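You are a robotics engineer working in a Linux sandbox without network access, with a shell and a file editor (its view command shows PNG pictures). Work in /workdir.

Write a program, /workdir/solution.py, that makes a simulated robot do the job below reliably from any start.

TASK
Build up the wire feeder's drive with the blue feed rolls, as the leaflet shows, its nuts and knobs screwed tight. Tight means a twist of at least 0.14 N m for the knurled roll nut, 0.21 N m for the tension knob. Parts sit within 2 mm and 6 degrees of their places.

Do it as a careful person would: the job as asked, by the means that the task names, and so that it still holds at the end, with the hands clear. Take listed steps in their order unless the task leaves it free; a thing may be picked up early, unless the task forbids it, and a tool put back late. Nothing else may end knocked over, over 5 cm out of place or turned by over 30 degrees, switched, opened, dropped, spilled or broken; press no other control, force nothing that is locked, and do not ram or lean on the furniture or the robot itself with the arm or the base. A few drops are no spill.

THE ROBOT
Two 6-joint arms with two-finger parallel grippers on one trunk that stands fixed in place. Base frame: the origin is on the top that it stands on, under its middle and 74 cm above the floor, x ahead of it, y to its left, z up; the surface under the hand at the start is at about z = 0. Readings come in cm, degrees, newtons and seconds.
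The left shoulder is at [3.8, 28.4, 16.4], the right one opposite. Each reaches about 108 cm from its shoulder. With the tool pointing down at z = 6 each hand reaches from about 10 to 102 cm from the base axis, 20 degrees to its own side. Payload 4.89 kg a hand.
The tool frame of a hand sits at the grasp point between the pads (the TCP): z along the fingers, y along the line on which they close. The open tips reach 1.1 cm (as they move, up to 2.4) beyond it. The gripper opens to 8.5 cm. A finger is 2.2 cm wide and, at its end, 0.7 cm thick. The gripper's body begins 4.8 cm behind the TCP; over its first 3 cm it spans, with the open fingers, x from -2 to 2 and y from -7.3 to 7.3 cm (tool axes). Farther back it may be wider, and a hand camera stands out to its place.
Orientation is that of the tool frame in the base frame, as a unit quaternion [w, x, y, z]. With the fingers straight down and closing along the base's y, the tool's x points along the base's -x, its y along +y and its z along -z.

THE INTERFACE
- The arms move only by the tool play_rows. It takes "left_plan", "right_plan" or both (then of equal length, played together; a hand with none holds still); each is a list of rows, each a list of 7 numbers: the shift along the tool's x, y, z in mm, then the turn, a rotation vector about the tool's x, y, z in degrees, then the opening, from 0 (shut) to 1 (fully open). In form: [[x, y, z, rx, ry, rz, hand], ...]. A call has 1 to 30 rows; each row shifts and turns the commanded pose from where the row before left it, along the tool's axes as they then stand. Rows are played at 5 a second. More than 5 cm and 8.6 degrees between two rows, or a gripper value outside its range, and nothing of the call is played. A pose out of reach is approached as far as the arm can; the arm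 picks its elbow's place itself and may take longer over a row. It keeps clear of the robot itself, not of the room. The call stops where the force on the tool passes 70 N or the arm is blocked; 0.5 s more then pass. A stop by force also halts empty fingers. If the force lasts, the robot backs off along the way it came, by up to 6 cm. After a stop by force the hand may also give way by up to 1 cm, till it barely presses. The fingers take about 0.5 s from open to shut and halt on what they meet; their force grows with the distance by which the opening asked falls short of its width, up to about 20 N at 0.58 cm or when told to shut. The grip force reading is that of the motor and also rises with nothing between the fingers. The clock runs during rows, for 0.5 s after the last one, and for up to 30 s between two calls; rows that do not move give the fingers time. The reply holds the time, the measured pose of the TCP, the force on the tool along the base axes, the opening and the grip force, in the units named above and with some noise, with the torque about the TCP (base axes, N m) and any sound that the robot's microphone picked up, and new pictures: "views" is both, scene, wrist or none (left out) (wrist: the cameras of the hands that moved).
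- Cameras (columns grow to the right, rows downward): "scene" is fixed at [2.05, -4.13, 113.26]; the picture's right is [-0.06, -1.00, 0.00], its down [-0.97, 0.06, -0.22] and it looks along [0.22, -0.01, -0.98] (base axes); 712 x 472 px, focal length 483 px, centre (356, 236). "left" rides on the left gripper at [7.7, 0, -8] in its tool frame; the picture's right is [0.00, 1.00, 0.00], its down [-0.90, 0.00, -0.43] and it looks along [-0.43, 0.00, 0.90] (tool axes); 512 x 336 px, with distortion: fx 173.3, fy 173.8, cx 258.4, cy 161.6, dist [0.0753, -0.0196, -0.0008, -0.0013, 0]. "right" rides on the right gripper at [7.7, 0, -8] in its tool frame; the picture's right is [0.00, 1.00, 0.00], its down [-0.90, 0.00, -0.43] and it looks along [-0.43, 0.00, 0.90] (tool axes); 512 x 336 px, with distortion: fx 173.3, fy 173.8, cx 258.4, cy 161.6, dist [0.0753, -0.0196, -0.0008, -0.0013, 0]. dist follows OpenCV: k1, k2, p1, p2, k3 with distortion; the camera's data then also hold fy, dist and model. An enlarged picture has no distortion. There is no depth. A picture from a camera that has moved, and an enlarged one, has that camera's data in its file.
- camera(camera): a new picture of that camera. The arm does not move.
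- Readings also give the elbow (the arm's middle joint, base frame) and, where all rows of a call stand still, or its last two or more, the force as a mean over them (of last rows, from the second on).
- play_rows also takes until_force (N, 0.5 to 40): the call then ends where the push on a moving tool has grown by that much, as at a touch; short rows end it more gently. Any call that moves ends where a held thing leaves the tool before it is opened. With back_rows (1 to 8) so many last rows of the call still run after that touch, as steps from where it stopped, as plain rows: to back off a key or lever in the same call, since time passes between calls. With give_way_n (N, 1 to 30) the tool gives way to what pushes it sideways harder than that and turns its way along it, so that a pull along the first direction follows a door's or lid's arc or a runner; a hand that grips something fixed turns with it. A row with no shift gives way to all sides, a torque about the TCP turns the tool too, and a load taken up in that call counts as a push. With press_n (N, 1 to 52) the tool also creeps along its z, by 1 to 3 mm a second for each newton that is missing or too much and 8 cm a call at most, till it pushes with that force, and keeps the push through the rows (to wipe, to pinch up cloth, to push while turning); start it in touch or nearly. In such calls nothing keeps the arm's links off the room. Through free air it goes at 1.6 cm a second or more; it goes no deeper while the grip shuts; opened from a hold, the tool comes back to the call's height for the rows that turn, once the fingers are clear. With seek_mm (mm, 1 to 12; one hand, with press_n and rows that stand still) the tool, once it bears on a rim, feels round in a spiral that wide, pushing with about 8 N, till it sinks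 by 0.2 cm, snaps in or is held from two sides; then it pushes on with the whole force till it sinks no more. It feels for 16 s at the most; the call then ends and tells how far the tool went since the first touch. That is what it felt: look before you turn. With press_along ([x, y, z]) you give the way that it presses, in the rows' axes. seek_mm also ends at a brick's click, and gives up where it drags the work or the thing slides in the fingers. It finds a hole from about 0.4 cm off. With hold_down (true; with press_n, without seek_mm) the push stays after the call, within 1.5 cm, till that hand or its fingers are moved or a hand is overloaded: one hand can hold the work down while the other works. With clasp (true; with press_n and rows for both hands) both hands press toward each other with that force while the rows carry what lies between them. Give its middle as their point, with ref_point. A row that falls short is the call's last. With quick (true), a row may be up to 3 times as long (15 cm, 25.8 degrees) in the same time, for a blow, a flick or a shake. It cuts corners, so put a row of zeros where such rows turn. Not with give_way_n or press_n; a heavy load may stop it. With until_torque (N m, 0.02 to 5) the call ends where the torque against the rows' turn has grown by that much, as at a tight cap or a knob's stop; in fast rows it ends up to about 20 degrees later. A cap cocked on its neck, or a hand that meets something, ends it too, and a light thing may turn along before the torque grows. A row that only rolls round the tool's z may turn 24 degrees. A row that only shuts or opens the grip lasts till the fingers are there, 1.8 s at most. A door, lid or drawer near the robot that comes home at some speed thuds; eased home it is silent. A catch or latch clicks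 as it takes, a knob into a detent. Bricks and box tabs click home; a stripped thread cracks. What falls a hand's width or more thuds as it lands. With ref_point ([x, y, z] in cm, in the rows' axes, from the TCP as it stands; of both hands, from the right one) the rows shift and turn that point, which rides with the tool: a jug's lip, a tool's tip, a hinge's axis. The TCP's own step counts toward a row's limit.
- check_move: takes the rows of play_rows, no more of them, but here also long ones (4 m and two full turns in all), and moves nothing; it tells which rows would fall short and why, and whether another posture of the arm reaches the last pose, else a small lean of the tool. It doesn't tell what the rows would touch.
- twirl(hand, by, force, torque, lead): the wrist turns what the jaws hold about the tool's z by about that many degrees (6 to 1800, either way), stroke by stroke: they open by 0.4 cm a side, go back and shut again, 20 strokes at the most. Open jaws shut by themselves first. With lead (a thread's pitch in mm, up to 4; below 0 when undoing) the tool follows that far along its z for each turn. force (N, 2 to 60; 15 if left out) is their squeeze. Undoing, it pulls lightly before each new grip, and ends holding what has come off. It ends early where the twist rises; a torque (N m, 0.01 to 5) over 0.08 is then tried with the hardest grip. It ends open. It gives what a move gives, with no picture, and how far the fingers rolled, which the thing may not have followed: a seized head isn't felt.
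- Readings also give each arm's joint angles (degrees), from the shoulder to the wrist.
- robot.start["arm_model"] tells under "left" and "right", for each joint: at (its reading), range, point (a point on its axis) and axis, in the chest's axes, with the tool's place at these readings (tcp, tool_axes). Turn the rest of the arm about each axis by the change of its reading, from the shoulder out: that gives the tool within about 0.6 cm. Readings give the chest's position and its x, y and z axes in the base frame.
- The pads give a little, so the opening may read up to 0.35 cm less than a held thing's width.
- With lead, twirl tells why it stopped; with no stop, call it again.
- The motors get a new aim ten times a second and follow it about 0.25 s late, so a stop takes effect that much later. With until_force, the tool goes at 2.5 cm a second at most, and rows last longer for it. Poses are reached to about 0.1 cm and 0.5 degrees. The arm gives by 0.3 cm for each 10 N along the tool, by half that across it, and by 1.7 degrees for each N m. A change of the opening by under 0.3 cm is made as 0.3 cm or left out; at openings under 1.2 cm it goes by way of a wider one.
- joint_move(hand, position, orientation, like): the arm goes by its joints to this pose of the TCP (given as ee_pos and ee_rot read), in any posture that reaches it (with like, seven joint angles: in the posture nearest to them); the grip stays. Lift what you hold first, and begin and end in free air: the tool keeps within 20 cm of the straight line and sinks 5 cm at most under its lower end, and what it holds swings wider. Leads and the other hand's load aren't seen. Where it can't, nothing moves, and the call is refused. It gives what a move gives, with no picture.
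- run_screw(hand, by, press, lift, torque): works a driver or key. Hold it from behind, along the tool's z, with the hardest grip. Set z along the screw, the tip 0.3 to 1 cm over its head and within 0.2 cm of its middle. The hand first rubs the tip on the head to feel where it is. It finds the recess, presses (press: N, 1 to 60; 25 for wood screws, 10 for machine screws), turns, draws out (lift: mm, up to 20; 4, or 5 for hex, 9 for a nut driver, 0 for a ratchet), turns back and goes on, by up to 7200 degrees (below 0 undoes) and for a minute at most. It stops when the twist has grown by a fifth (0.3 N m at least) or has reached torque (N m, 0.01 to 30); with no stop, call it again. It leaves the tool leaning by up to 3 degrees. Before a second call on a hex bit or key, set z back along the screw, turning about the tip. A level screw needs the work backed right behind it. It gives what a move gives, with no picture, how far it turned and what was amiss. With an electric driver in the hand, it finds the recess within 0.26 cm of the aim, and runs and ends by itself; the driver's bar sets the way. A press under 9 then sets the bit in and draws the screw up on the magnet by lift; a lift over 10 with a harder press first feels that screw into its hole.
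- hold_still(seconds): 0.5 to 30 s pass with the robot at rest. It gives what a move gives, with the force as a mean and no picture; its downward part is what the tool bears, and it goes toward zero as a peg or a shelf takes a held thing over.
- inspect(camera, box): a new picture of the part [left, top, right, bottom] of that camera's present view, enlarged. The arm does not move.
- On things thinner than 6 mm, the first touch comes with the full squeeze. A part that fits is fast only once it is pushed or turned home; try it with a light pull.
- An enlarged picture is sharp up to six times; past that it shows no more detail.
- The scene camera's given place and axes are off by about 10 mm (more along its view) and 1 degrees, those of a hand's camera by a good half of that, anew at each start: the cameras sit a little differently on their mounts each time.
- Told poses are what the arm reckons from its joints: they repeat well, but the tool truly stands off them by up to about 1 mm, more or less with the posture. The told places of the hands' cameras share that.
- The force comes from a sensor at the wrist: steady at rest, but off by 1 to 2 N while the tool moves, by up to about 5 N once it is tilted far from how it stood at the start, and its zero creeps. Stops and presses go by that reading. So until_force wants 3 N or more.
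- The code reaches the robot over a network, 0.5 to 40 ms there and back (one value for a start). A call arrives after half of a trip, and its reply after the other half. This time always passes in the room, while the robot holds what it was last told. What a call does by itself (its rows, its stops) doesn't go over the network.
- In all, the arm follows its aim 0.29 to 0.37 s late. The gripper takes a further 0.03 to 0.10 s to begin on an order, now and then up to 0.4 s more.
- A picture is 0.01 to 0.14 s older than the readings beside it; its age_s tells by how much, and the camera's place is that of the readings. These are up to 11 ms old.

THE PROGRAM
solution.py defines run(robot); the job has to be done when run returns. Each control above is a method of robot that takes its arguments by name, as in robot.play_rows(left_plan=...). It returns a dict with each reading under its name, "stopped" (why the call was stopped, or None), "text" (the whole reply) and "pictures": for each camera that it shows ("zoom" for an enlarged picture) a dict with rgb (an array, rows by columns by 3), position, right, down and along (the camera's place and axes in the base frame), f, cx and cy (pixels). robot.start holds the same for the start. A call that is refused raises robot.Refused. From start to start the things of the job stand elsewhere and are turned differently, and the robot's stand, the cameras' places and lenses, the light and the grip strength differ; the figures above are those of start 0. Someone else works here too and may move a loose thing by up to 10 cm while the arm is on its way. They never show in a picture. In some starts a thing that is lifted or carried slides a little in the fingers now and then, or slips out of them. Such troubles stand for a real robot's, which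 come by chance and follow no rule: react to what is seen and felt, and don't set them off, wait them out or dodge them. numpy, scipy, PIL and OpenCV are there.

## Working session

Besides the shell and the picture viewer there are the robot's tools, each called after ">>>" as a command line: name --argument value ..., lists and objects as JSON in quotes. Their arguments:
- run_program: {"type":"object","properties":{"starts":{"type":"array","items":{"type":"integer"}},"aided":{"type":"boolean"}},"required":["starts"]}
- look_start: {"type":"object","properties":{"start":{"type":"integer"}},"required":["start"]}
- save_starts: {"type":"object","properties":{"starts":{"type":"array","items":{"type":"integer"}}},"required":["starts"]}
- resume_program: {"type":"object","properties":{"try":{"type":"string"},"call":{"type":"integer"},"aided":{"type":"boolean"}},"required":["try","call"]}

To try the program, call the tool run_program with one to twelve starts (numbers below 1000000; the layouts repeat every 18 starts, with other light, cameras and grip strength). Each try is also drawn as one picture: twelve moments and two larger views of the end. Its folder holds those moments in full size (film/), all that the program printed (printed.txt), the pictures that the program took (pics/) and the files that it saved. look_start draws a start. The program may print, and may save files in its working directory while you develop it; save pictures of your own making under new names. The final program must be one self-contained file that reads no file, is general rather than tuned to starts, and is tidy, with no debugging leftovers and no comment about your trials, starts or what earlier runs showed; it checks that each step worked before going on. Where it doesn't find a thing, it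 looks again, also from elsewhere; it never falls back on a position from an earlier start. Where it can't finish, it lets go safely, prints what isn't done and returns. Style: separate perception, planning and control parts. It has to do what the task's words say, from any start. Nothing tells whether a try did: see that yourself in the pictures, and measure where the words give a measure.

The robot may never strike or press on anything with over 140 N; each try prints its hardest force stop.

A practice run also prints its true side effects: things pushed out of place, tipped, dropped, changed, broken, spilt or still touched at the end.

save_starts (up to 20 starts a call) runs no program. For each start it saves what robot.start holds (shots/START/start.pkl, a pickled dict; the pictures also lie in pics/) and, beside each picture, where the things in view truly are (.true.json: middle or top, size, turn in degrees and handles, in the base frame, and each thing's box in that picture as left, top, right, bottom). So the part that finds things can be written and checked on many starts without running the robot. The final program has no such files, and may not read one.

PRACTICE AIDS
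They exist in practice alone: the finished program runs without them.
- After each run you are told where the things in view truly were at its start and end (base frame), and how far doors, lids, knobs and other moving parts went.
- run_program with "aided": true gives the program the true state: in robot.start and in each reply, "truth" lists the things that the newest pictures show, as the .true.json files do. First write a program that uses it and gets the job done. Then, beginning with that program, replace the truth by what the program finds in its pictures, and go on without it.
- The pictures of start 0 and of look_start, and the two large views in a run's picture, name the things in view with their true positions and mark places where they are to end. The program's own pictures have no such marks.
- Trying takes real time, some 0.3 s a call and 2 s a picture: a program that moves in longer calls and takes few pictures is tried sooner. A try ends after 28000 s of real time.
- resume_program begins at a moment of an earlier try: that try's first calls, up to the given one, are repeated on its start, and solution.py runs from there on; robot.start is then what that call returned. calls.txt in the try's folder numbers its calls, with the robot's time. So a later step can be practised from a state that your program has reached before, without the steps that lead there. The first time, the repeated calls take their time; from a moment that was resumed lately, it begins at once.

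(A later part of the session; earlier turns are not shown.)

```bash
cd /workdir; cat src/g_job.py
```

```text
# ======================================================================================
# The job
# ======================================================================================

ATTEMPTS = 12
WIDE = [85, 0, 427, 224]


@dataclass
class Step:
    kind: Kind
    seat: np.ndarray                    # in the base's frame
    pin_top: float

    @property
    def entry(self):
        return self.pin_top - self.seat[2, 3]


def meshing_yaw(pinion_yaw, post):
    """The turn at which a gear on a post meets the pinion's teeth with its gaps."""
    towards = math.degrees(math.atan2(post[1] - SHAFT[1], post[0] - SHAFT[0]))
    return towards + 180 - wrap(pinion_yaw - towards, 20) * 18 / 24 + 7.5


def leaflet_steps():
    def at(place, z, yaw=0.0):
        return shift(*place, z) @ turn(z=yaw)

    return ([Step(PINION, at(SHAFT, DECK), 7.6)]
            + [Step(GEAR, at(post, DECK), 8.45) for post in POSTS]
            + [Step(GUIDE, at(np.mean(DOWELS, 0), DECK, 90), 6.11)]
            + [Step(BLUE_ROLL, at(post, 6.2), 8.45) for post in POSTS]
            + [Step(NUT, at(post, 7.7), 8.45) for post in POSTS]
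            + [Step(ARM, at(np.mean(pins, 0), DECK, -90), 8.82) for pins in zip(PIVOTS, STUDS)]
            + [Step(KNOB, at(stud, 8.0), 8.82) for stud in STUDS])


class Scout:
    """Moves the cameras about to keep the picture of the bench up to date."""

    def __init__(self, robot):
        self.bench, link = Bench(), Link(robot)
        self.hands = [Hand(link, side, self.bench) for side in ("right", "left")]
        self.hand, self.shaft = self.hands[1], None
        self.leads = []                 # where something has turned up, and the kind it seems to be
        self.missed = {}                # where a part of a kind was last looked for in vain
        self.before = {}                # each hand's pictures of the base since the last step

    def use(self, hand):
        """Brings one hand to work, with the other out of its way."""
        if hand is not self.hand:
            self.hand.swing(PARKED)
            self.hand = hand
            if hand.arm.heading(hand.aim) * hand.arm.side > 90:
                hand.swing(READY)
            if hand.base_pose is not None:
                self.bench.rebase(hand.base_pose)

    def get_bearings(self):
        """Finds the base and the leaflet, calibrates both cameras, and finds the parts."""
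        for hand in self.hands:
            hand.rise(max(0.1, 36 - hand.aim[2, 3]))
        self.use(self.hands[0])
        for nudge in (0, 4, -4):
            views = list(self.overlook([(28, 2, 0), (44, 20, 0), (44, -2, 0), (44, -24, 0)], nudge))
            self.bench.base, self.bench.leaflet = find_base(views), find_leaflet(views)
            if self.bench.base and self.bench.leaflet:
                self.bench.wall = find_wall(views, self.bench.leaflet)
                if self.measure_base():
                    break
        else:
            raise Failure("the feeder's base and the leaflet were not both made out")
        views += self.survey()
        self.use(self.hands[1])
        if not any(self.measure_base(turned) for turned in (0, 15, -15)):
            raise Failure("the second camera did not make out the feeder's base")
        views += self.survey()
        self.bench.leaflet = find_leaflet(views) or self.bench.leaflet
        self.bench.wall = find_wall(views, self.bench.leaflet)
        self.bench.open_spots = find_open_spots(views)

    def overlook(self, places, nudge):
        """Wide pictures from high places; their y and yaw count towards the hand's own side."""
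        hand, side = self.hand, self.hand.arm.side
        for x, y, yaw in places:
            with contextlib.suppress(NoWay):
                hand.travel(hanging(x + nudge, side * (y + nudge), 34, side * yaw), FULL_GAP)
                view = hand.snap(WIDE)
                if hand.camera.tint is None:
                    hand.camera.tint = bench_tint([view])
                yield view

    def survey(self, nudge=0):
        """Scans the bench from above, and gives the wide pictures."""
        views = []
        for view in self.overlook([(28, -2, 0), (27, -30, 0), (22, -18, -170), (46, 2, 0), (46, 33, 0)], nudge):
            self.scan(view)
            views.append(view)
        return views

    def measure_base(self, turned=0):
        """Calibrates the present hand's camera on the base, and tells whether that worked."""
        hand, rough, views, guesses, shaft_views = self.hand, self.bench.base.pose, [], [], []
        hand.camera.mount, centre = np.eye(4), apply(rough, [1.5, 0, 8])
        heading = hand.arm.heading(hanging(*centre)) + turned
        for roll, behind, z in ((-135, 0, 16), (-90, 6, 14), (-30, 0, 16), (30, 6, 14), (90, 0, 16), (135, 6, 14)):
            hand.travel(hanging(*centre[:2], z, heading + roll) @ shift(-behind), FULL_GAP)
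            views.append(hand.view(centre, 8))
            guesses.append(match_pins(views[-1], half_turns(rough)))
            if behind and self.shaft is None:
                shaft_views.append(hand.view(apply(guesses[-1], [*SHAFT, 7.4]), 1))
        hand.base_pose = calibrate(views, guesses)
        if hand.base_pose is not None:
            self.bench.rebase(hand.base_pose)
            if self.shaft is None:
                self.shaft = shaft_yaw(shaft_views, hand.base_pose)
        return hand.base_pose is not None

    def scan(self, wide, focus=None):
        """Updates the loose things from a picture. New things, and those near a focus, are
        recognised in close pictures, which are given by thing."""
        bench, fixed, sights = self.bench, self.hand.planner.fixed, {}
        hidden = wide.cover([*fixed, *wide.blockers], 2)
        for thing in list(bench.loose):
            shown = wide.cover([thing])
            if (wide.shows(wide.project(thing.middle), 12) and hidden[shown].mean() < 0.4
                    and wide.colours["bench"][shown & ~hidden].mean() > 0.85):
                bench.loose.remove(thing)
        for blob in find_blobs(wide, fixed):
            known = next((thing for thing in bench.loose
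                          if wide.cover([thing], 0.4 * wide.scale(blob.point))[wide.index(blob.point)]), None)
            if known and (known in sights or focus is None or span(blob.point, focus) > 11
                          or blob.colour != known.kind.colour and known.kind.colour not in ("pale", "dark")):
                continue
            view = self.hand.view(blob.point, 4.6 if blob.colour == "yellow" else 3.8)
            score, thing = recognise(view, blob, fixed)
            if score > LIKELY:
                bench.loose = [other for other in bench.loose if span(other.middle, thing.middle) > 2.4]
                bench.loose.append(thing)
                sights[thing] = view
            if not known and all(span(point, blob.point) > 1.5 for point, _ in self.leads):
                self.leads.append((thing.middle, thing.kind) if score > SURE else (blob.point, None))
        return sights

    def scan_around(self, point, radius, height, eyes=()):
        self.hand.look_at(point, height, eyes)
        return self.scan(self.hand.view(point, radius), point)

    def searches(self, point):
        """Looks ever farther afield, and yields after each look."""
        eyes = []
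        for radius, height in ((12, 16), (22, 26), (22, 26), (22, 22)):
            with contextlib.suppress(NoWay):
                self.scan_around(np.r_[point[:2], 1.0], radius, height, eyes[1:])
                eyes.append(apply(self.hand.pose, CAMERA_PLACE))
                yield
        for nudge in (0, 4):
            for hand in sorted(self.hands, key=lambda hand: hand is not self.hand):
                self.use(hand)
                self.survey(nudge)
                yield

    def effort(self, hand, point, shunned):
        distance = span(point, hand.arm.base)
        return (30 * (hand.planner.ease(point) < 0.2) + 8 * (distance > 80) + 200 * (distance > 100)
                + distance / 10 + 6 * (hand is not self.hand) + 45 * shunned.count(hand))

    def use_for(self, point, shunned):
        self.use(min(self.hands, key=lambda hand: self.effort(hand, point, shunned)))

    def find(self, kind, seat, shunned):
        """Finds the handiest part of a kind; gives it and close pictures of it."""
        def cost(thing):
            return min(self.effort(hand, thing.middle, shunned) for hand in self.hands) + span(thing.middle, seat) / 3

        self.leads = []
        while any(thing.kind is kind for thing in self.bench.loose):
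            expected = min((thing for thing in self.bench.loose if thing.kind is kind), key=cost)
            self.use_for(expected.middle, shunned)
            self.note_base()
            for thing, view in self.scan_around(expected.middle, 11, 13).items():
                if thing.kind is kind and span(thing.middle, expected.middle) < 3:
                    return thing, [view]
            if expected in self.bench.loose:
                self.bench.loose.remove(expected)
            self.missed[kind] = expected.middle
        return self.search(kind, self.missed.get(kind, seat), shunned)

    def find_fallen(self, kind, point, shunned):
        """Finds a part that has fallen, or been let go, near a point."""
        self.leads = []
        self.bench.loose = [thing for thing in self.bench.loose
                            if thing.kind is not kind or span(thing.middle, point) > 1]
        if point[2] > DECK - 0.5 and self.bench.over_deck(point, 14) and self.hand in self.before:
            views = self.watch_base()
            pixels = [find_change(*pair) for pair in zip(views, self.before[self.hand])]
            pairs = [(view, pixel) for view, pixel in zip(views, pixels) if pixel is not None]
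            if len(pairs) > 1 and self.bench.over_deck(triangulate(*zip(*pairs)), 2.0):
                self.leads.append((triangulate(*zip(*pairs)), kind))
        return self.search(kind, point, shunned)

    def search(self, kind, point, shunned):
        """Follows up what turns up around a point until a part is found, however it lies."""
        tried = []
        for look, _ in enumerate(itertools.chain([None], self.searches(point))):
            self.leads.sort(key=lambda lead: span(lead[0], point) + 20 * (lead[1] is not kind))
            for place, seeming in list(self.leads):
                if (seeming is kind or look and (seeming is None or look > 3)) and all(
                        span(place, other) > 1.5 for other in tried):
                    tried.append(place)
                    found = self.examine(kind, place, shunned)
                    if found:
                        return found
        raise Failure(f"no {kind.name} was found")

    def examine(self, kind, point, shunned):
        """Looks at a place from three sides for a part; gives it and the pictures, or None."""
        self.use_for(point, shunned)
        floor = DECK if self.bench.over_deck(point, 0.5) and point[2] > 3.5 else 0.0
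        views = []
        for _ in range(3):
            with contextlib.suppress(NoWay):
                self.hand.look_at(point, 13 + floor, [view.eye for view in views])
                views.append(self.hand.view(point, kind.solid.size + 1.8))
        if views:
            score, pose = resolve(views, kind, point, floor, [self.bench.base, *self.bench.fitted])
            if score > LIKELY:
                part = Thing(kind.solid, pose, kind)
                self.bench.loose = [thing for thing in self.bench.loose
                                    if part.clearance(thing.middle[None]) > 0.4] + [part]
                return part, views
        return None

    def watch_base(self, detail=None):
        """Pictures of the whole deck from three set places, and close ones of a detail if given."""
        base, views, close = self.bench.base.pose, [], []
        places = [(5, 6), (5, -6), (13, 0)]
        for x, y in places:
            self.hand.travel(base @ hanging(x, y, 19), FULL_GAP)
            views.append(self.hand.view(apply(base, [1.5, 0, DECK]), 10.5))
            if detail is not None:
                close.append(self.hand.view(detail, 4))
        return views if detail is None else (views, close)

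    def note_base(self):
        if self.hand not in self.before:
            self.before[self.hand] = self.watch_base()


class Fitter:
    """Carries out the leaflet's steps."""

    def __init__(self, robot):
        self.scout = Scout(robot)
        self.bench, self.steps = self.scout.bench, leaflet_steps()

    @property
    def hand(self):
        return self.scout.hand

    def work(self):
        self.scout.get_bearings()
        while self.steps:
            self.carry_out(self.steps[0])
            self.steps.pop(0)

    def seat_of(self, step):
        """The pose in which a step's part is to end."""
        base, yaw = self.bench.base.pose, 0.0
        if step.kind is PINION:
            yaw = self.scout.shaft - 30
        elif step.kind is GEAR:
            yaw = meshing_yaw(yaw_of(inverse(base) @ self.bench.fitted[0].pose), step.seat[:2, 3])
        return base @ step.seat @ turn(z=yaw)

    def carry_out(self, step):
        """Fits one part, finding it and turning it over again as often as that takes."""
        kind, last_seen, shunned = step.kind, None, []
        for _ in range(ATTEMPTS):
            try:
                if last_seen is None:
                    part, sights = self.scout.find(kind, self.seat_of(step)[:3, 3], shunned)
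                else:
                    part, sights = self.scout.find_fallen(kind, last_seen, shunned)
                    last_seen = part.middle
                handling = self.take(part, sights, step)
                last_seen, shunned = apply(handling.goal, kind.solid.middle), []
                if not handling.fits:
                    self.hand.set_down(handling.goal)
                elif self.fit(step, handling.goal) and self.confirm(step):
                    return
            except Mishap as mishap:
                print(f"{kind.name}: {mishap}")
                shunned += [self.hand] * isinstance(mishap, NoWay)
                last_seen = self.recover(mishap, last_seen)
                if (isinstance(mishap, Dropped) and not kind.thread
                        and span(last_seen, self.seat_of(step)[:3, 3]) < 4 and self.confirm(step)):
                    return
            if self.hand.load:
                last_seen = self.set_aside()
        raise Failure(f"the {kind.name} could not be fitted")

    def take(self, part, sights, step):
        """Takes a part in the best way that the arm can, and gives that way."""
        planner, kind, seat = self.hand.planner, step.kind, self.seat_of(step)

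        def seats(grasp):
            if not kind.thread:
                return [seat @ turn(z=yaw) for yaw in range(0, 360, kind.period or 15)]
            spare = STROKE_START - self.hand.arm.posture(seat @ grasp.tool).roll
            return [raised(seat, kind.thread.travel) @ turn(z=spare)]

        for handlings in (planner.fittings(part, seats), planner.regrasps(part)):
            for handling in itertools.islice(handlings, 10):
                with contextlib.suppress(NoWay):
                    self.hand.take(part, handling.grasp, sights)
                    return handling
        raise NoWay("no way to take it")

    def fit(self, step, goal):
        """Brings the held part to its seat and lets go; tells whether it got there."""
        hand, thread = self.hand, step.kind.thread
        tool = goal @ inverse(hand.load.pose)
        above = raised(tool, step.pin_top - goal[2, 3])
        hand.travel(raised(above, 1.0))
        if hand.slide() > 0.1:
            raise Mishap("it has slid in the fingers")
        for attempt in range(3):
            hand.move(raised(above, 0.6))
            hand.move(raised(above, 0.25))
            if hand.start_thread(tool, attempt > 0) if thread else hand.push_home(tool):
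                break
            hand.rise(above[2, 3] + 1.0 - hand.aim[2, 3])
            hand.travel(raised(above, 1.0))
            if not thread:
                return False
        else:
            return False
        if not thread:
            hand.let_go(RELEASE_MARGIN)
        elif hand.screw_tight(step.kind, self.seat_of(step)) < thread.needed:
            raise Failure(f"the {step.kind.name} is not tight")
        return True

    def confirm(self, step):
        """Looks whether a step's part sits on its seat, and counts it as fitted if so."""
        kind, seat, bench = step.kind, self.seat_of(step), self.bench
        views, close = self.scout.watch_base(apply(seat, kind.solid.middle))
        poses = [seat @ spin for spin in spins(kind)] if kind.round else [seat]
        shifts = grid(around(0.1, 0.1), around(0.1, 0.1), around(1.0, 0.1))
        score, pose = best_fit(close, kind.solid, poses, shifts, UPRIGHT, [bench.base, *bench.fitted], 0.04)
        if score * kind.weight < LIKELY or np.linalg.norm(pose[:3, 3] - seat[:3, 3]) > 0.2:
            return False
        bench.fitted.append(Thing(kind.solid, placed(pose, seat[:3, 3]), kind))
        self.scout.before = {self.hand: views}
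        return True

    def recover(self, mishap, last_seen):
        """Frees the hand after a mishap; gives the place where the part may now lie any way."""
        hand = self.hand
        if isinstance(mishap, Dropped):
            last_seen, hand.load = hand.pose[:3, 3], None
            hand.grip(min(FULL_GAP, hand.gap + 0.8))
        if not isinstance(mishap, NoWay):
            hand.rise(4)
        return last_seen

    def set_aside(self):
        """Sets the held part down in the open, and gives the place."""
        hand, load = self.hand, self.hand.load
        part = Thing(load.kind.solid, hand.pose @ load.pose, load.kind)
        try:
            for goal in itertools.islice(hand.planner.settings_down(part, load.grasp, hand.aim), 12):
                with contextlib.suppress(NoWay):
                    hand.set_down(goal)
                    return goal[:3, 3]
        except Dropped as mishap:
            return self.recover(mishap, None)
        raise Failure(f"there is no place to set the {load.kind.name} down")

    def withdraw(self):
        """Leaves the hands empty and clear."""
        if self.hand:
            with contextlib.suppress(Mishap, Failure):
                if self.hand.load:
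                    self.set_aside()
            with contextlib.suppress(Mishap):
                if self.hand.load:
                    self.hand.touch(raised(self.hand.aim, -self.hand.aim[2, 3]), 4, 0.5)
                    self.hand.let_go(OPENING_MARGIN)
            with contextlib.suppress(Mishap):
                self.hand.swing(READY)


def run(robot):
    fitter = Fitter(robot)
    try:
        fitter.work()
    except (Failure, Mishap, robot.Refused) as reason:
        print(f"Stopped: {reason}. Not fitted: {', '.join(step.kind.name for step in fitter.steps)}.")
    else:
        print("The drive is built up.")
    fitter.withdraw()
```

```bash
cd /workdir; cat dev/hooks.py dev/drops.py dev/cat.py dev/build.py dev/sum.sh dev/dsum.sh dev/ed.py; ls runs | tail -50
```

```text
import time, pickle, traceback
np.set_printoptions(precision=2, suppress=True, linewidth=220)
LOGF=open('log.txt','w'); STATE=dict(n=0,truth={},t0=time.process_time(),link=None); DUMP=[]
def log(*a):
    t=STATE['link'].readings['time_s'] if STATE['link'] else 0
    print('[c%d t%.0f cpu%.0f]'%(STATE['n'],t,time.process_time()-STATE['t0']),*a,file=LOGF,flush=True)
class Proxy:
    def __init__(s,r): s._r=r; s.start=r.start; s.Refused=r.Refused
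    def __getattr__(s,k):
        f=getattr(s._r,k)
        def g(**kw):
            out=f(**kw); STATE['n']+=1
            if out.get('pictures') and 'truth' in out: STATE['truth']=out['truth']
            if k=='check_move' and 'fall short' in out['text']: log('  check:',out['text'][:170])
            if k=='play_rows':
                x=' | '.join(x for x in out['text'].split('\n') if not x.startswith(('left_','right_','chest','time_s','left joints','right joints','stopped in','truth')))
                st=out['stopped'] or ''
                if STATE.get('v'): h=[k for k in kw if k.endswith('_plan')][0][:-4]; log('     ',[k for k in kw if not k.endswith('_plan')],out[h+'ee_pos'],out[h+'contact_force'],out[h+'moment'],out[h+'finger_gap'])
                if x or st and 'as much as was asked' not in st and 'torque grew' not in st: log('  >>',st[:130],x[:200])
            return out
        return g
def nearest(kind,p):
    T=[t for t in STATE['truth'] if kind is None or t['name']==kind.name]
    return min(T,key=lambda t:np.linalg.norm(np.array(t['centre'])-p),default=None)
def err(kind,pose):
    m=apply(pose,kind.solid.middle); t=nearest(kind,m)
    s='%s at %s tilt %.0f yaw %.1f'%(kind.name,m,tilt_of(pose),yaw_of(pose))
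    if t: s+=' | true d%s tilt %s yaw %s'%(m-t['centre'],t['tilt'],t['yaw'])
    return s
def pack(v): return dict(rgb=v.rgb,told=v.told,focal=v.focal,centre=v.centre,mount=v.camera.mount,tint=v.camera.tint,block=[v.blockers[0].pose],gap=2*abs(v.blockers[0].solid.prisms[1].outline[:,1]).min(),n=STATE['n'])
def after(owner,name,fn):
    g=globals(); f=getattr(owner,name) if owner else g[name]
    def w(*a,**k):
        r=f(*a,**k); fn(r,*a,**k); return r
    setattr(owner,name,w) if owner else g.__setitem__(name,w)
def before(owner,name,fn):
    f=getattr(owner,name)
    def w(*a,**k):
        fn(*a,**k); return f(*a,**k)
    setattr(owner,name,w)
def _rec(r,view,blob,bl):
    t=nearest(None,blob.point); d=t and span(t['centre'],blob.point)
    good=t and r[1] and t['name']==r[1].kind.name and d<2.5
    log('  rec' if good and r[0]>SURE else '  recLOW' if good else '  REC!' if r[0]>LIKELY else '  rec-',blob.colour,blob.point[:2],'%.2f'%r[0],r[1] and r[1].kind.name,(r[1].middle-t['centre'])[:2] if good else (t and (t['name'],round(d,1),t['tilt'])),'px/cm %.0f'%view.scale(blob.point))
    DUMP.append(('rec',pack(view),blob.colour,blob.point,t))
after(None,'recognise',_rec)
after(None,'calibrate',lambda r,v,ro:(log('cal',r is not None and (r[:2,3],round(yaw_of(r),2)),untwist(v[0].camera.mount)),DUMP.append(('cal',[pack(x) for x in v],ro[0]))))
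after(None,'shaft_yaw',lambda r,v,b:(log('shaft',round(r,1)),DUMP.append(('shaft',[pack(x) for x in v],b))))
after(None,'find_wall',lambda r,v,l:log('wall',r.pose[0,3]))
after(None,'displacement',lambda r,v,b,p:DUMP.append(('slide',pack(v),pack(b),p.pose,r)))
after(None,'find_leaflet',lambda r,v:log('leaflet',r and r.pose[:2,3]))
after(None,'resolve',lambda r,v,k,p,fl,bl:(log('resolve %.2f'%r[0],p,err(k,r[1])),DUMP.append(('resolve',[pack(x) for x in v],k.name,p,fl,[(b.kind and b.kind.name,b.pose) for b in bl],nearest(k,p),r))))
after(None,'find_change',lambda r,v,b:(log('  change',r),DUMP.append(('change',pack(v),pack(b)))))
before(Fitter,'carry_out',lambda s,st:log('=== STEP',st.kind.name))
before(Scout,'use',lambda s,h:h is not s.hand and log('use',h.side))
before(Hand,'take',lambda s,p,g,v:log('take',err(p.kind,p.pose),'lean %.0f'%lean_of(p.pose@g.tool),'site',p.kind.sites.index(g.site),'cost %.0f'%g.cost))
after(Hand,'take',lambda r,s,p,g,v:log('  held gap',s.gap,'F',s.reading('gripper_force'),'hold-nominal',untwist(s.load.pose@g.tool)))
after(Hand,'slide',lambda r,s:log('  slide %.3f'%r,err(s.load.kind,s.pose@s.load.pose)))
before(Hand,'push_home',lambda s,t:STATE.update(v=1)); after(Hand,'push_home',lambda r,s,t:STATE.update(v=0))
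after(Hand,'push_home',lambda r,s,t:log('  home',r,s.pose[:3,3]-t[:3,3],'F',s.reading('contact_force')))
after(Hand,'start_thread',lambda r,s,t,k:log('  thread',r,s.pose[:3,3]-t[:3,3],'F',s.reading('contact_force')))
after(Hand,'stroke',lambda r,s,t:r and log('  stroke stop roll %.0f'%s.roll(),'z %.2f'%s.pose[2,3]))
after(Hand,'tighten',lambda r,s,t,z:log('  tighten %.2f zero %.2f'%(r,z),'roll %.0f'%s.roll()))
before(Hand,'set_down',lambda s,g:log('set_down',g[:3,3],'tilt %.0f'%tilt_of(g),'lean %.0f'%lean_of(g@s.load.grasp.tool)))
before(Fitter,'recover',lambda s,m,l:log('MISHAP',type(m).__name__,m,s.hand.pose[:3,3],'gap',s.hand.gap))
_bf=best_fit
def best_fit(views,solid,poses,shifts,moves,*a,**k):
    r=_bf(views,solid,poses,shifts,moves,*a,**k)
    if moves is UPRIGHT:
        kind=[x for x in KINDS if x.solid is solid][0]
        log('  confirm %.2f'%(r[0]*kind.weight),r[1][:3,3]-poses[0][:3,3],err(kind,r[1])); DUMP.append(('confirm',[pack(x) for x in views],kind.name,r[1],[(b.kind and b.kind.name,b.pose) for b in a[0]]))
    return r
_init=Link.__init__
def _i(s,r): _init(s,r); STATE['link']=s
Link.__init__=_i
def _map(r,s):
    log('MAP',[(t.kind.name.split()[0][:4]+t.kind.name.split()[-1][:4] ,*np.round(t.middle[:2]).astype(int).tolist()) for t in s.bench.loose])
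after(Scout,'get_bearings',_map)
before(Fitter,'work',lambda s:STATE.update(fitter=s))
def final(robot):
    T=robot.camera(camera='scene').get('truth')
    if not T: return
    f=STATE['fitter']; base=f.bench.base.pose; out=[]; bad=0
    for st in leaflet_steps():
        seat=base@st.seat; m=apply(seat,st.kind.solid.middle); c=[t for t in T if t['name']==st.kind.name]
        t=min(c,key=lambda t:np.linalg.norm(t['centre']-m),default=None)
        if not t: out.append(st.kind.name[-6:]+' unseen'); continue
        d=t['centre']-m; dz=t['foot_top_z'][0]-seat[2,3]
        y=wrap(t['yaw']-yaw_of(seat)-30*(st.kind is PINION),st.kind.period or 1e-3) if st.kind is not KNOB else 0
        ok=np.hypot(*d[:2])<.3 and abs(dz)<.15 and t['tilt']<3 and abs(y)<(8 if st.kind is GEAR else 4.5); bad+=not ok
        out.append('%s%s'%(st.kind.name[-6:],(' %.0f'%y if st.kind in (PINION,GEAR) else '') if ok else ' BAD d%s dz%.1f t%s y%.0f'%(d[:2],dz,t['tilt'],y)))
    log('FINAL bad',bad,'|',', '.join(out))
_run=run
def run(robot):
    try: _run(Proxy(robot))
    except Exception: log(traceback.format_exc()); print(traceback.format_exc()[-900:])
    try: final(robot)
    except Exception: log(traceback.format_exc())
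    log('END'); pickle.dump(DUMP,open('dump.pkl','wb'))

# ---- dev harness: deliberate releases ----
MODE=DROPMODE
RNG=np.random.default_rng(SEED)
def _release(hand,goal,share,tilt):
    gap,load=hand.load.grasp.site.width,apply(hand.load.pose,hand.load.kind.skin)
    path=next(hand.planner.routes(hand.aim,goal,gap,load,2.5))
    if MODE=='bench':
        ok=[i for i,p in enumerate(path) if hand.bench.base.clearance(np.r_[p[:2,3],0.5][None],0,20)>4 and hand.planner.ease(p[:3,3]*[1,1,0])>.3] or [0]
        k=ok[int(share*len(ok))]
    elif MODE=='deck':
        ok=[i for i,p in enumerate(path) if hand.bench.over_deck(p[:3,3],5)]
        k=ok[int(share*len(ok))]
    else: k=int(share*len(path))
    hand.move(path[0],step=2.5)
    poses=path[1:k+1]
    if tilt:
        for _ in range(20):
            a=RNG.uniform(0,360); p=placed(turn(*tilt*turn(z=a)[:3,0])@path[k],path[k][:3,3]+[0,0,1.5])
            if hand.planner.room(p,gap+1,load)>.5 and hand.in_reach([p]): poses=poses+[p]; break
    rows=rows_along(hand.aim,poses,2.8) if poses else []
    n=len(rows) if tilt else max(0,len(rows)-3)
    hand.play(rows[:n]); kind=hand.load.kind; hand.load=None; hand.opening=gap+.9
    hand.play(rows[n:]+[STILL]); hand.grip(0)
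    T=nearest(kind,hand.pose[:3,3]) if hand.link.robot.camera(camera=hand.side) else None
    log('DROP',kind.name,'at',hand.pose[:3,3],'tilt',tilt,'->',T and (T['centre'],T['tilt']))
    raise Dropped('released')
_fit=Fitter.fit
def _f(s,step,goal):
    if not getattr(step,'dropped',0) and RNG.random()<CHANCE:
        step.dropped=1; tool=goal@inverse(s.hand.load.pose)
        _release(s.hand,raised(tool,step.pin_top-goal[2,3]+1),RNG.random(),RNG.choice(TILTS))
    step.dropped=1
    if MODE=='bench':
        log('RECOVERED',step.kind.name); s.set_aside(); s.scout.scan_around(s.hand.pose[:3,3]*[1,1,0]+[0,0,1],11,13); return True
    return _fit(s,step,goal)
Fitter.fit=_f
if MODE=='bench':
    Fitter.confirm=lambda s,st:not isinstance(__import__('sys').exc_info()[1],Dropped)
    Fitter.seat_of=lambda s,st:s.bench.base.pose@st.seat
    def _work(s):
        s.scout.get_bearings()
        for st in leaflet_steps():
            if ONLY and st.kind.name.split()[-1] not in ONLY: continue
            try: s.carry_out(st)
            except Failure as e: log('FAILURE',e); s.withdraw()
    Fitter.work=_work
    final=lambda r:None
if MODE=='bench' and 99 in TILTS:
    _take=Fitter.take
    def _t(s,part,sights,step):
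        if getattr(step,'dropped',0): return _take(s,part,sights,step)
        h=s.hand; G=[g for g in h.planner.any_grasps(part) if 35<lean_of(part.pose@g.tool)<60]; RNG.shuffle(G)
        for g in itertools.islice((g for g in G if h.planner.can_take(part,g)),10):
            try: h.take(part,g,sights)
            except NoWay: continue
            step.dropped=1
            w=g.site.width; load=apply(h.load.pose,step.kind.skin)
            spots=[p for p in s.bench.open_spots if h.planner.ease(np.r_[p,1])>.9 and span(p,h.pose[:3,3])<25 and s.bench.leaflet.clearance(np.r_[p,1][None],0,20)>10]
            for _ in range(60):
                p=spots[RNG.integers(len(spots))]; R=swing_to(-g.tool[:3,2],UP); ax=untwist(R)[3:]
                goal=shift(*p,RNG.uniform(6,9))@turn(z=RNG.uniform(0,360))@turn(*unit(ax)*RNG.uniform(40,58))@R@placed(g.tool,np.zeros(3))
                if h.planner.room(goal,w+1,load)<1: continue
                try: h.travel(goal); break
                except NoWay: continue
            h.load=None; h.grip(w+1.2); h.play([STILL]*3); h.grip(0); h.link.robot.camera(camera=h.side)
            T=nearest(step.kind,h.pose[:3,3]); log('DROP',step.kind.name,'at',h.pose[:3,3],'->',T and (T['centre'],T['tilt']))
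            raise Dropped('released')
        step.dropped=1
        return _take(s,part,sights,step)
    Fitter.take=_t
import glob,json,pickle,time,sys
sys.path.insert(0,'/workdir/dev')
exec('\n'.join(open(f).read() for f in sorted(glob.glob('/workdir/src/[a-z]_*.py'))))
from mont import montage
from PIL import Image
np.set_printoptions(precision=2, suppress=True, linewidth=200)
def load(f):
    d=json.load(open(f[:-4]+'.json')); d['rgb']=np.array(Image.open(f).convert('RGB')); return d
def overlay(v,items,k=1,blockers=()):
    im=cv2.resize(v.rgb,None,fx=k,fy=k,interpolation=cv2.INTER_CUBIC)
    for s,T in items:
        P,N=v.edges(s,T,blockers)
        for u in v.project(apply(T,P)): 
            x,y=np.round((u+.5)*k-.5).astype(int); im[y:y+1+(k>1),x:x+1+(k>1)]=(255,0,255)
    return im
def toolof(v):
    C=np.eye(4); C[:3,:3]=CAMERA_AXES.T; C[:3,3]=CAMERA_PLACE
    return v.told@inverse(C)
def survey(s):
    V=[]
    for half in (0,1):
        cam=Camera(); W=[View(load(f),cam) for f in sorted(glob.glob(f'/workdir/runs/008_start{s}/pics/*zoom.png'))[5*half:5*half+5]]
        cam.tint=bench_tint(W); V+=W
    for v in V: v.blockers=[Thing(fingers(FULL_GAP),toolof(v))]
    return V
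from truth import truth
def unpack(d):
    cam=Camera(); cam.mount=d['mount']; cam.tint=d['tint']; v=View.__new__(View)
    v.rgb,v.camera,v.focal,v.centre,v.told=d['rgb'],cam,d['focal'],d['centre'],d['told']; v.size=np.array(v.rgb.shape[1::-1])
    v.blockers=[Thing(fingers(round(d['gap'],1)),p) for p in d['block']]; v.n=d['n']; return v
def dump(run): return pickle.load(open(glob.glob(f'/workdir/runs/{run}*')[0]+'/dump.pkl','rb'))
KN={k.name:k for k in KINDS}
def things(bl): return [Thing(KN[n].solid,p,KN[n]) if n else Thing(BASE,p) for n,p in bl]
import glob,sys
s=''.join(open(f).read() for f in sorted(glob.glob('/workdir/src/[a-z]_*.py')))
for x in sys.argv[1:]: s+='\n\n'+(x if '=' in x else open('/workdir/dev/'+x+'.py').read())
compile(s,'solution.py','exec'); open('/workdir/solution.py','w').write(s); print(s.count('\n'),'lines')
#!/bin/bash
# summary of a run number
for d in /workdir/runs/$1_*; do echo "## $(basename $d) $(tail -1 $d/log.txt)"; grep -E "MISHAP|FINAL|False|Traceback|Error|>> .*(70|block|force)" $d/log.txt | cut -c1-${2:-170} | awk '!s[substr($0,index($0,"]"))]++' | head -${3:-14}; done
#!/bin/bash
for d in /workdir/runs/$1_*; do echo "## $(basename $d) $(tail -1 $d/log.txt)"; grep -E "DROP|resolve|take |set_down|MISHAP|RECOV|FAIL|Error|oracle False|FINAL|>> .*(70|block)" $d/log.txt | grep -v "Dropped released" | sed -E 's/ cpu[0-9]+\]/]/; s/ t[0-9]+\]/]/; s/take [a-z ]+ at (\[[^]]*\]) tilt ([0-9]+).*lean/take t\2 lean/; s/resolve ([0-9.-]+) \[[^]]*\] [a-z ]+ at/res \1/; s/ yaw -?[0-9.]+//g; s/set_down \[[^]]*\]/set/' | cut -c1-${2:-130} | awk '{if($0 ~ /DROP|FAIL|MISHAP/) printf "\n"; sub(/^\[c[0-9]+\] */,$0 ~ /DROP|MISHAP|FAIL/ ? substr($1,2,length($1)-2)" " : ""); printf "%s; ",$0}'; echo; done
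def sub(p,a,b,n=1):
    p='/workdir/src/'+p; s=open(p).read(); assert s.count(a)>=1,(p,a); open(p,'w').write(s.replace(a,b) if n==0 else s.replace(a,b,n))
def between(p,a,b,new):
    p='/workdir/src/'+p; s=open(p).read(); i=s.index(a); j=s.index(b,i) if b else len(s); open(p,'w').write(s[:i]+new+s[j:])
A,B,C,D,E,F,G='a_geometry.py b_models.py c_perception.py d_finding.py e_planning.py f_control.py g_job.py'.split()
010_start18
010_start36
011_start0
011_start54
011_start72
012_start0
013_start0
014_start0
015_start0
016_start0
016_start18
016_start36
016_start54
017_start0
018_start0
019_start0
020_start0
021_start0
022_start1
023_start0
023_start1
023_start2
023_start3
024_start1
024_start2
024_start3
024_start4
025_start4
025_start5
025_start6
025_start7
025_start8
025_start9
026_start8
027_start0
027_start10
027_start11
027_start12
027_start5
027_start8
028_start1
028_start13
029_start14
029_start15
029_start16
030_start17
031_start17
032_start1
033_start8
034_start1
```

```bash
cd /workdir; python3 dev/build.py hooks; cp -r src /tmp/src_ctx_start
```

```text
2164 lines
```

>>> run_program --starts '[2,9,13,14,15,16,17]' --aided true

```text
start 2: the program ran to its end; ended at 1303 s after 938 calls; force stops 0; side effects: none; picture: runs/035_start2/film.png
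truly, at the start (base frame, cm): drive pinion middle [18.5, -10.7, 1.2], turned -44.0 degrees; brass wire guide middle [32.8, -19.4, 2.0], turned 86.0 degrees; carrier gear middle [42.1, 2.0, 1.3], turned 12.0 degrees; blue feed roll middle [34.6, 19.9, 0.7], turned 105.0 degrees; pressure arm middle [29.6, 43.9, 1.5], turned 141.0 degrees; carrier gear middle [48.8, -38.2, 1.3], turned 21.0 degrees; blue feed roll middle [12.6, -22.9, 0.7], turned -7.0 degrees; pressure arm middle [42.3, -18.5, 1.5], turned 130.0 degrees; knurled roll nut middle [20.8, 18.2, 0.9], turned -24.0 degrees; tension knob middle [58.9, 21.4, 1.3], turned 11.0 degrees; knurled roll nut middle [7.8, -15.8, 0.9], turned -26.0 degrees; tension knob middle [41.5, -35.0, 1.3], turned 88.0 degrees; feeder leaflet middle [59.8, -5.5, 13.3], turned -84.0 degrees; red feed roll middle [33.5, -27.5, 0.7], turned -90.0 degrees; red feed roll middle [33.5, 27.5, 0.7], turned -90.0 degrees
truly, at the end (base frame, cm): drive pinion middle [26.5, 0.0, 6.2], turned -31.0 degrees; brass wire guide middle [31.0, 0.0, 7.0], turned 90.0 degrees; carrier gear middle [29.0, 3.4, 6.3], turned 20.0 degrees; blue feed roll middle [29.0, 3.5, 6.9], turned 117.0 degrees; pressure arm middle [33.7, -3.4, 6.5], turned -90.0 degrees; carrier gear middle [29.0, -3.4, 6.3], turned 26.0 degrees; blue feed roll middle [29.0, -3.4, 6.9], turned -11.0 degrees; pressure arm middle [33.8, 3.4, 6.5], turned -90.0 degrees; knurled roll nut middle [29.0, 3.4, 8.6], turned -12.0 degrees; tension knob middle [35.5, -5.6, 9.2], turned -39.0 degrees; knurled roll nut middle [29.0, -3.4, 8.6], turned -7.0 degrees; tension knob middle [35.5, 5.6, 9.2], turned 97.0 degrees; red feed roll middle [33.5, 27.5, 0.7], turned -90.0 degrees
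The drive is built up.

start 9: the program ran to its end; ended at 1696 s after 1180 calls; force stops 0; side effects: none; picture: runs/035_start9/film.png
truly, at the start (base frame, cm): drive pinion middle [22.9, 33.5, 1.2], turned -175.0 degrees; brass wire guide middle [22.1, -35.8, 2.0], turned -10.0 degrees; carrier gear middle [8.0, 26.0, 1.3], turned 156.0 degrees; blue feed roll middle [13.7, 0.2, 0.7], turned 69.0 degrees; pressure arm middle [28.9, 18.8, 1.5], turned -115.0 degrees; carrier gear middle [38.7, 14.7, 1.3], turned 32.0 degrees; blue feed roll middle [18.8, -29.8, 0.7], turned -98.0 degrees; pressure arm middle [-2.1, -11.2, 1.5], turned -124.0 degrees; knurled roll nut middle [17.3, 22.7, 0.9], turned 38.0 degrees; tension knob middle [38.6, 0.2, 1.3], turned -90.0 degrees; knurled roll nut middle [39.5, -27.8, 0.9], turned 30.0 degrees; tension knob middle [55.6, -24.3, 1.3], turned -41.0 degrees; feeder leaflet middle [56.0, 11.7, 13.3], turned -92.0 degrees; red feed roll middle [28.5, -27.5, 0.7], turned -90.0 degrees; red feed roll middle [28.5, 27.5, 0.7], turned -90.0 degrees
truly, at the end (base frame, cm): drive pinion middle [21.5, 0.0, 6.2], turned -150.0 degrees; brass wire guide middle [26.0, 0.0, 7.0], turned -90.0 degrees; carrier gear middle [24.0, -3.4, 6.3], turned 160.0 degrees; blue feed roll middle [24.0, 3.5, 6.9], turned 69.0 degrees; pressure arm middle [28.7, 3.4, 6.5], turned -89.0 degrees; carrier gear middle [24.0, 3.4, 6.3], turned 35.0 degrees; blue feed roll middle [24.0, -3.3, 6.9], turned -102.0 degrees; pressure arm middle [28.7, -3.4, 6.5], turned -91.0 degrees; knurled roll nut middle [24.0, -3.4, 8.6], turned 50.0 degrees; tension knob middle [30.5, 5.6, 9.2], turned -96.0 degrees; knurled roll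 nut middle [24.0, 3.4, 8.6], turned 52.0 degrees; tension knob middle [30.5, -5.6, 9.2], turned -12.0 degrees; red feed roll middle [28.8, -28.0, 0.7], turned -90.0 degrees
brass wire guide: it has slid in the fingers
pressure arm: the pressure arm left the fingers
The drive is built up.

start 13: the program ran to its end; ended at 1229 s after 889 calls; force stops 0; side effects: none; picture: runs/035_start13/film.png
truly, at the start (base frame, cm): drive pinion middle [37.6, 28.6, 1.2], turned 66.0 degrees; brass wire guide middle [10.3, -17.6, 2.0], turned -43.0 degrees; carrier gear middle [19.0, -9.2, 1.3], turned 174.0 degrees; blue feed roll middle [37.4, 19.1, 0.7], turned -100.0 degrees; pressure arm middle [50.2, 20.4, 1.5], turned 13.0 degrees; carrier gear middle [40.9, -47.8, 1.3], turned 117.0 degrees; blue feed roll middle [20.9, -19.2, 0.7], turned 52.0 degrees; pressure arm middle [18.4, -31.7, 1.5], turned -108.0 degrees; knurled roll nut middle [38.0, 5.7, 0.9], turned -144.0 degrees; tension knob middle [13.7, 11.1, 1.3], turned -34.0 degrees; knurled roll nut middle [26.1, -35.3, 0.9], turned -153.0 degrees; feeder leaflet middle [56.7, -13.6, 13.3], turned -93.0 degrees
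truly, at the end (base frame, cm): drive pinion middle [26.5, -15.0, 6.2], turned 90.0 degrees; brass wire guide middle [31.0, -15.0, 7.0], turned -90.0 degrees; carrier gear middle [29.0, -11.6, 6.3], turned -176.0 degrees; blue feed roll middle [28.9, -18.4, 6.9], turned -101.0 degrees; pressure arm middle [33.8, -18.5, 6.5], turned -90.0 degrees; carrier gear middle [29.0, -18.4, 6.3], turned 115.0 degrees; blue feed roll middle [29.0, -11.7, 6.9], turned -20.0 degrees; pressure arm middle [33.8, -11.6, 6.5], turned -89.0 degrees; knurled roll nut middle [29.0, -11.6, 8.6], turned -132.0 degrees; tension knob middle [35.5, -9.4, 9.2], turned -36.0 degrees; knurled roll nut middle [29.0, -18.4, 8.6], turned -149.0 degrees; tension knob middle [35.5, -20.6, 9.2], turned 140.0 degrees; red feed roll middle [33.5, -42.5, 0.7], turned -90.0 degrees; feeder leaflet middle [56.7, -13.6, 13.3], turned -93.0 degrees
carrier gear: the carrier gear is no longer where it was
The drive is built up.

start 14: the program ran to its end; ended at 1157 s after 874 calls; force stops 0; side effects: none; picture: runs/035_start14/film.png
truly, at the start (base frame, cm): drive pinion middle [41.1, 34.7, 1.2], turned -106.0 degrees; brass wire guide middle [43.2, -13.7, 2.0], turned -39.0 degrees; carrier gear middle [14.2, -0.1, 1.3], turned -156.0 degrees; blue feed roll middle [12.6, 29.7, 0.7], turned 88.0 degrees; pressure arm middle [34.9, 14.0, 1.5], turned 161.0 degrees; carrier gear middle [37.4, -42.3, 1.3], turned -99.0 degrees; blue feed roll middle [15.9, -10.2, 0.7], turned -14.0 degrees; knurled roll nut middle [52.6, 25.6, 0.9], turned -53.0 degrees; tension knob middle [13.6, 19.8, 1.3], turned -166.0 degrees; knurled roll nut middle [25.8, -19.8, 0.9], turned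 -140.0 degrees; tension knob middle [9.7, -27.1, 1.3], turned 13.0 degrees; feeder leaflet middle [59.1, -5.7, 13.3], turned -86.0 degrees; red feed roll middle [33.5, 22.5, 0.7], turned -90.0 degrees
truly, at the end (base frame, cm): drive pinion middle [26.6, -5.0, 6.2], turned -90.0 degrees; brass wire guide middle [31.0, -5.0, 7.0], turned -90.0 degrees; carrier gear middle [29.0, -1.6, 6.3], turned -160.0 degrees; blue feed roll middle [29.0, -8.4, 6.9], turned 100.0 degrees; pressure arm middle [33.7, -1.6, 6.5], turned -90.0 degrees; carrier gear middle [29.0, -8.4, 6.3], turned -94.0 degrees; blue feed roll middle [28.9, -1.6, 6.9], turned -11.0 degrees; pressure arm middle [33.8, -8.4, 6.5], turned -90.0 degrees; knurled roll nut middle [29.0, -8.4, 8.6], turned -1.0 degrees; tension knob middle [35.5, 0.6, 9.2], turned 166.0 degrees; knurled roll nut middle [29.0, -1.6, 8.6], turned -57.0 degrees; tension knob middle [35.5, -10.6, 9.2], turned -161.0 degrees; red feed roll middle [33.5, 22.5, 0.7], turned -90.0 degrees
The drive is built up.

start 15: the program ran to its end; ended at 1237 s after 887 calls; force stops 0; side effects: none; picture: runs/035_start15/film.png
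truly, at the start (base frame, cm): drive pinion middle [16.4, -11.5, 1.2], turned 142.0 degrees; brass wire guide middle [20.9, -33.5, 2.0], turned -112.0 degrees; carrier gear middle [34.9, 36.9, 1.3], turned 5.0 degrees; blue feed roll middle [16.0, 9.4, 0.7], turned 83.0 degrees; pressure arm middle [38.5, 19.5, 1.5], turned -116.0 degrees; carrier gear middle [27.4, -38.7, 1.3], turned 132.0 degrees; blue feed roll middle [18.8, -22.2, 0.7], turned -4.0 degrees; pressure arm middle [48.3, -28.9, 1.5], turned -163.0 degrees; tension knob middle [9.6, 18.8, 1.3], turned 1.0 degrees; knurled roll nut middle [19.3, -28.0, 0.9], turned 156.0 degrees; tension knob middle [29.5, -13.9, 1.3], turned -43.0 degrees; feeder leaflet middle [56.9, -1.0, 13.3], turned -100.0 degrees; red feed roll middle [33.5, -27.5, 0.7], turned -90.0 degrees; red feed roll middle [33.5, 27.5, 0.7], turned -90.0 degrees
truly, at the end (base frame, cm): drive pinion middle [26.5, 0.0, 6.2], turned 149.0 degrees; brass wire guide middle [31.0, 0.0, 7.0], turned -90.0 degrees; carrier gear middle [29.0, -3.4, 6.3], turned -4.0 degrees; blue feed roll middle [29.0, 3.4, 6.9], turned 79.0 degrees; pressure arm middle [33.8, 3.4, 6.5], turned -90.0 degrees; carrier gear middle [29.0, 3.4, 6.3], turned 125.0 degrees; blue feed roll middle [29.1, -3.4, 6.9], turned 0.0 degrees; pressure arm middle [33.8, -3.4, 6.5], turned -90.0 degrees; knurled roll nut middle [29.0, -3.4, 8.6], turned -23.0 degrees; tension knob middle [35.5, -5.6, 9.2], turned -19.0 degrees; knurled roll nut middle [29.0, 3.4, 8.6], turned -173.0 degrees; tension knob middle [35.5, 5.6, 9.2], turned 53.0 degrees; red feed roll middle [33.5, -27.5, 0.7], turned -90.0 degrees
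carrier gear: the carrier gear is no longer where it was
The drive is built up.

start 16: the program ran to its end; ended at 1598 s after 1153 calls; force stops 0; side effects: none; picture: runs/035_start16/film.png
truly, at the start (base frame, cm): drive pinion middle [35.4, 23.3, 1.2], turned 101.0 degrees; brass wire guide middle [55.7, -28.8, 2.0], turned -97.0 degrees; carrier gear middle [13.0, 9.4, 1.3], turned 50.0 degrees; blue feed roll middle [25.8, 44.8, 0.7], turned 179.0 degrees; pressure arm middle [53.3, 27.0, 1.5], turned -51.0 degrees; carrier gear middle [27.0, -46.2, 1.3], turned -167.0 degrees; blue feed roll middle [11.1, -15.7, 0.7], turned -108.0 degrees; pressure arm middle [16.0, -24.6, 1.5], turned 134.0 degrees; knurled roll nut middle [24.8, 36.7, 0.9], turned 46.0 degrees; tension knob middle [16.7, 28.8, 1.3], turned -12.0 degrees; knurled roll nut middle [19.5, -38.1, 0.9], turned 85.0 degrees; tension knob middle [33.3, -37.7, 1.3], turned -78.0 degrees; feeder leaflet middle [54.4, -1.2, 13.3], turned -82.0 degrees; red feed roll middle [28.5, 27.5, 0.7], turned -90.0 degrees
truly, at the end (base frame, cm): drive pinion middle [21.6, 0.0, 6.2], turned 90.0 degrees; brass wire guide middle [26.0, 0.0, 7.0], turned -91.0 degrees; blue feed roll middle [24.0, -3.4, 6.9], turned -179.0 degrees; pressure arm middle [28.7, -3.4, 6.5], turned -90.0 degrees; carrier gear middle [24.0, -3.4, 6.3], turned -139.0 degrees; blue feed roll middle [24.0, 3.4, 6.9], turned -97.0 degrees; pressure arm middle [28.8, 3.3, 6.5], turned -89.0 degrees; knurled roll nut middle [24.0, 3.4, 8.6], turned 48.0 degrees; tension knob middle [30.5, 5.6, 9.2], turned -19.0 degrees; knurled roll nut middle [24.0, -3.4, 8.6], turned 146.0 degrees; tension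 knob middle [30.5, -5.6, 9.2], turned -20.0 degrees; red feed roll middle [28.5, -27.5, 0.7], turned -90.0 degrees
brass wire guide: the brass wire guide left the fingers
brass wire guide: the brass wire guide left the fingers
blue feed roll: the blue feed roll is no longer where it was
The drive is built up.

start 17: the program ran to its end; ended at 1416 s after 1031 calls; force stops 0; side effects: none; picture: runs/035_start17/film.png
truly, at the start (base frame, cm): drive pinion middle [27.1, 16.4, 1.2], turned 12.0 degrees; brass wire guide middle [36.9, -30.7, 2.0], turned 49.0 degrees; blue feed roll middle [41.4, -4.8, 0.7], turned -143.0 degrees; pressure arm middle [42.4, 21.2, 1.5], turned 62.0 degrees; blue feed roll middle [41.7, -24.6, 0.7], turned -60.0 degrees; pressure arm middle [16.1, -18.9, 1.5], turned -51.0 degrees; knurled roll nut middle [56.0, 13.8, 0.9], turned 136.0 degrees; tension knob middle [35.0, 26.5, 1.3], turned -115.0 degrees; tension knob middle [45.0, -39.1, 1.3], turned 113.0 degrees; feeder leaflet middle [59.0, -12.9, 13.3], turned -83.0 degrees; red feed roll middle [33.5, 17.5, 0.7], turned -90.0 degrees; red feed roll middle [33.5, -37.5, 0.7], turned -90.0 degrees
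truly, at the end (base frame, cm): drive pinion middle [26.5, -10.0, 6.2], turned 30.0 degrees; brass wire guide middle [31.0, -10.0, 7.0], turned 90.0 degrees; carrier gear middle [29.0, -6.6, 6.3], turned -131.0 degrees; blue feed roll middle [29.0, -6.6, 6.9], turned -87.0 degrees; pressure arm middle [33.8, -6.6, 6.5], turned -91.0 degrees; carrier gear middle [29.0, -13.4, 6.3], turned -64.0 degrees; blue feed roll middle [29.0, -13.4, 6.9], turned -57.0 degrees; pressure arm middle [33.8, -13.4, 6.5], turned -90.0 degrees; knurled roll nut middle [29.0, -13.4, 8.6], turned 150.0 degrees; tension knob middle [35.5, -4.4, 9.2], turned -92.0 degrees; knurled roll nut middle [29.0, -6.6, 8.6], turned -14.0 degrees; tension knob middle [35.5, -15.6, 9.2], turned 152.0 degrees; red feed roll middle [33.5, -37.5, 0.7], turned -90.0 degrees; feeder leaflet middle [59.0, -12.9, 13.3], turned -83.0 degrees
carrier gear: no way to take it
carrier gear: no way to take it
pressure arm: the pressure arm left the fingers
tension knob: it has slid in the fingers
The drive is built up.
```

```bash
cd /workdir; dev/sum.sh 035 190 14
```

```text
## 035_start13 [c888 t1229 cpu42] END
[c214 t235 cpu17] MISHAP Mishap the carrier gear is no longer where it was [ 40.88 -47.96   7.83] gap 3.56
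[c888 t1229 cpu42] FINAL bad 0 | pinion -0, r gear 4, r gear -5,  guide, d roll, d roll, ll nut, ll nut, re arm, re arm, n knob, n knob
## 035_start14 [c873 t1157 cpu42] END
[c873 t1157 cpu42] FINAL bad 0 | pinion -0, r gear 5, r gear -4,  guide, d roll, d roll, ll nut, ll nut, re arm, re arm, n knob, n knob
## 035_start15 [c886 t1237 cpu49] END
[c171 t177 cpu16] MISHAP Mishap the carrier gear is no longer where it was [35.03 36.89  7.88] gap 3.56
[c886 t1237 cpu49] FINAL bad 0 | pinion -1, r gear 5, r gear -4,  guide, d roll, d roll, ll nut, ll nut, re arm, re arm, n knob, n knob
## 035_start16 [c1152 t1598 cpu74] END
[c322 t361 cpu29] MISHAP Dropped the brass wire guide left the fingers [ 48.15 -42.95   9.08] gap 0.0
[c348 t383 cpu33] MISHAP Dropped the brass wire guide left the fingers [ 49.77 -42.29   6.08] gap 0.0
[c518 t568 cpu45] MISHAP Mishap the blue feed roll is no longer where it was [42.   41.06  6.49] gap 5.2
[c895 t1162 cpu66]   home False [-0.04  0.06  1.97] F [1.1, -0.1, 6.7]
[c1152 t1598 cpu74] FINAL bad 1 | pinion 0, r gear BAD d[-0.02 -6.9 ] dz0.0 t0 y-4, r gear -4,  guide, d roll, d roll, ll nut, ll nut, re arm, re arm, n knob, n knob
## 035_start17 [c1030 t1416 cpu113] END
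[c172 t170 cpu38] MISHAP NoWay no way to take it [ 12.07 -24.65  13.  ] gap 8.51
[c247 t284 cpu66] MISHAP NoWay no way to take it [ 11.88 -24.66  13.06] gap 8.51
[c713 t937 cpu100] MISHAP Dropped the pressure arm left the fingers [42.21 24.46  7.03] gap 0.0
[c815 t1041 cpu108] MISHAP Mishap it has slid in the fingers [35.5  -4.49 13.16] gap 2.85
[c1030 t1416 cpu113] FINAL bad 0 | pinion 0, r gear 4, r gear -4,  guide, d roll, d roll, ll nut, ll nut, re arm, re arm, n knob, n knob
## 035_start2 [c937 t1303 cpu42] END
[c937 t1303 cpu42] FINAL bad 0 | pinion -1, r gear 5, r gear -4,  guide, d roll, d roll, ll nut, ll nut, re arm, re arm, n knob, n knob
## 035_start9 [c1179 t1696 cpu338] END
[c302 t322 cpu28] MISHAP Mishap it has slid in the fingers [25.98 -0.03 11.43] gap 1.18
[c717 t875 cpu45] MISHAP Dropped the pressure arm left the fingers [29.16 -6.55 14.27] gap 0.0
[c1179 t1696 cpu338] FINAL bad 0 | pinion 0, r gear 5, r gear -5,  guide, d roll, d roll, ll nut, ll nut, re arm, re arm, n knob, n knob
```

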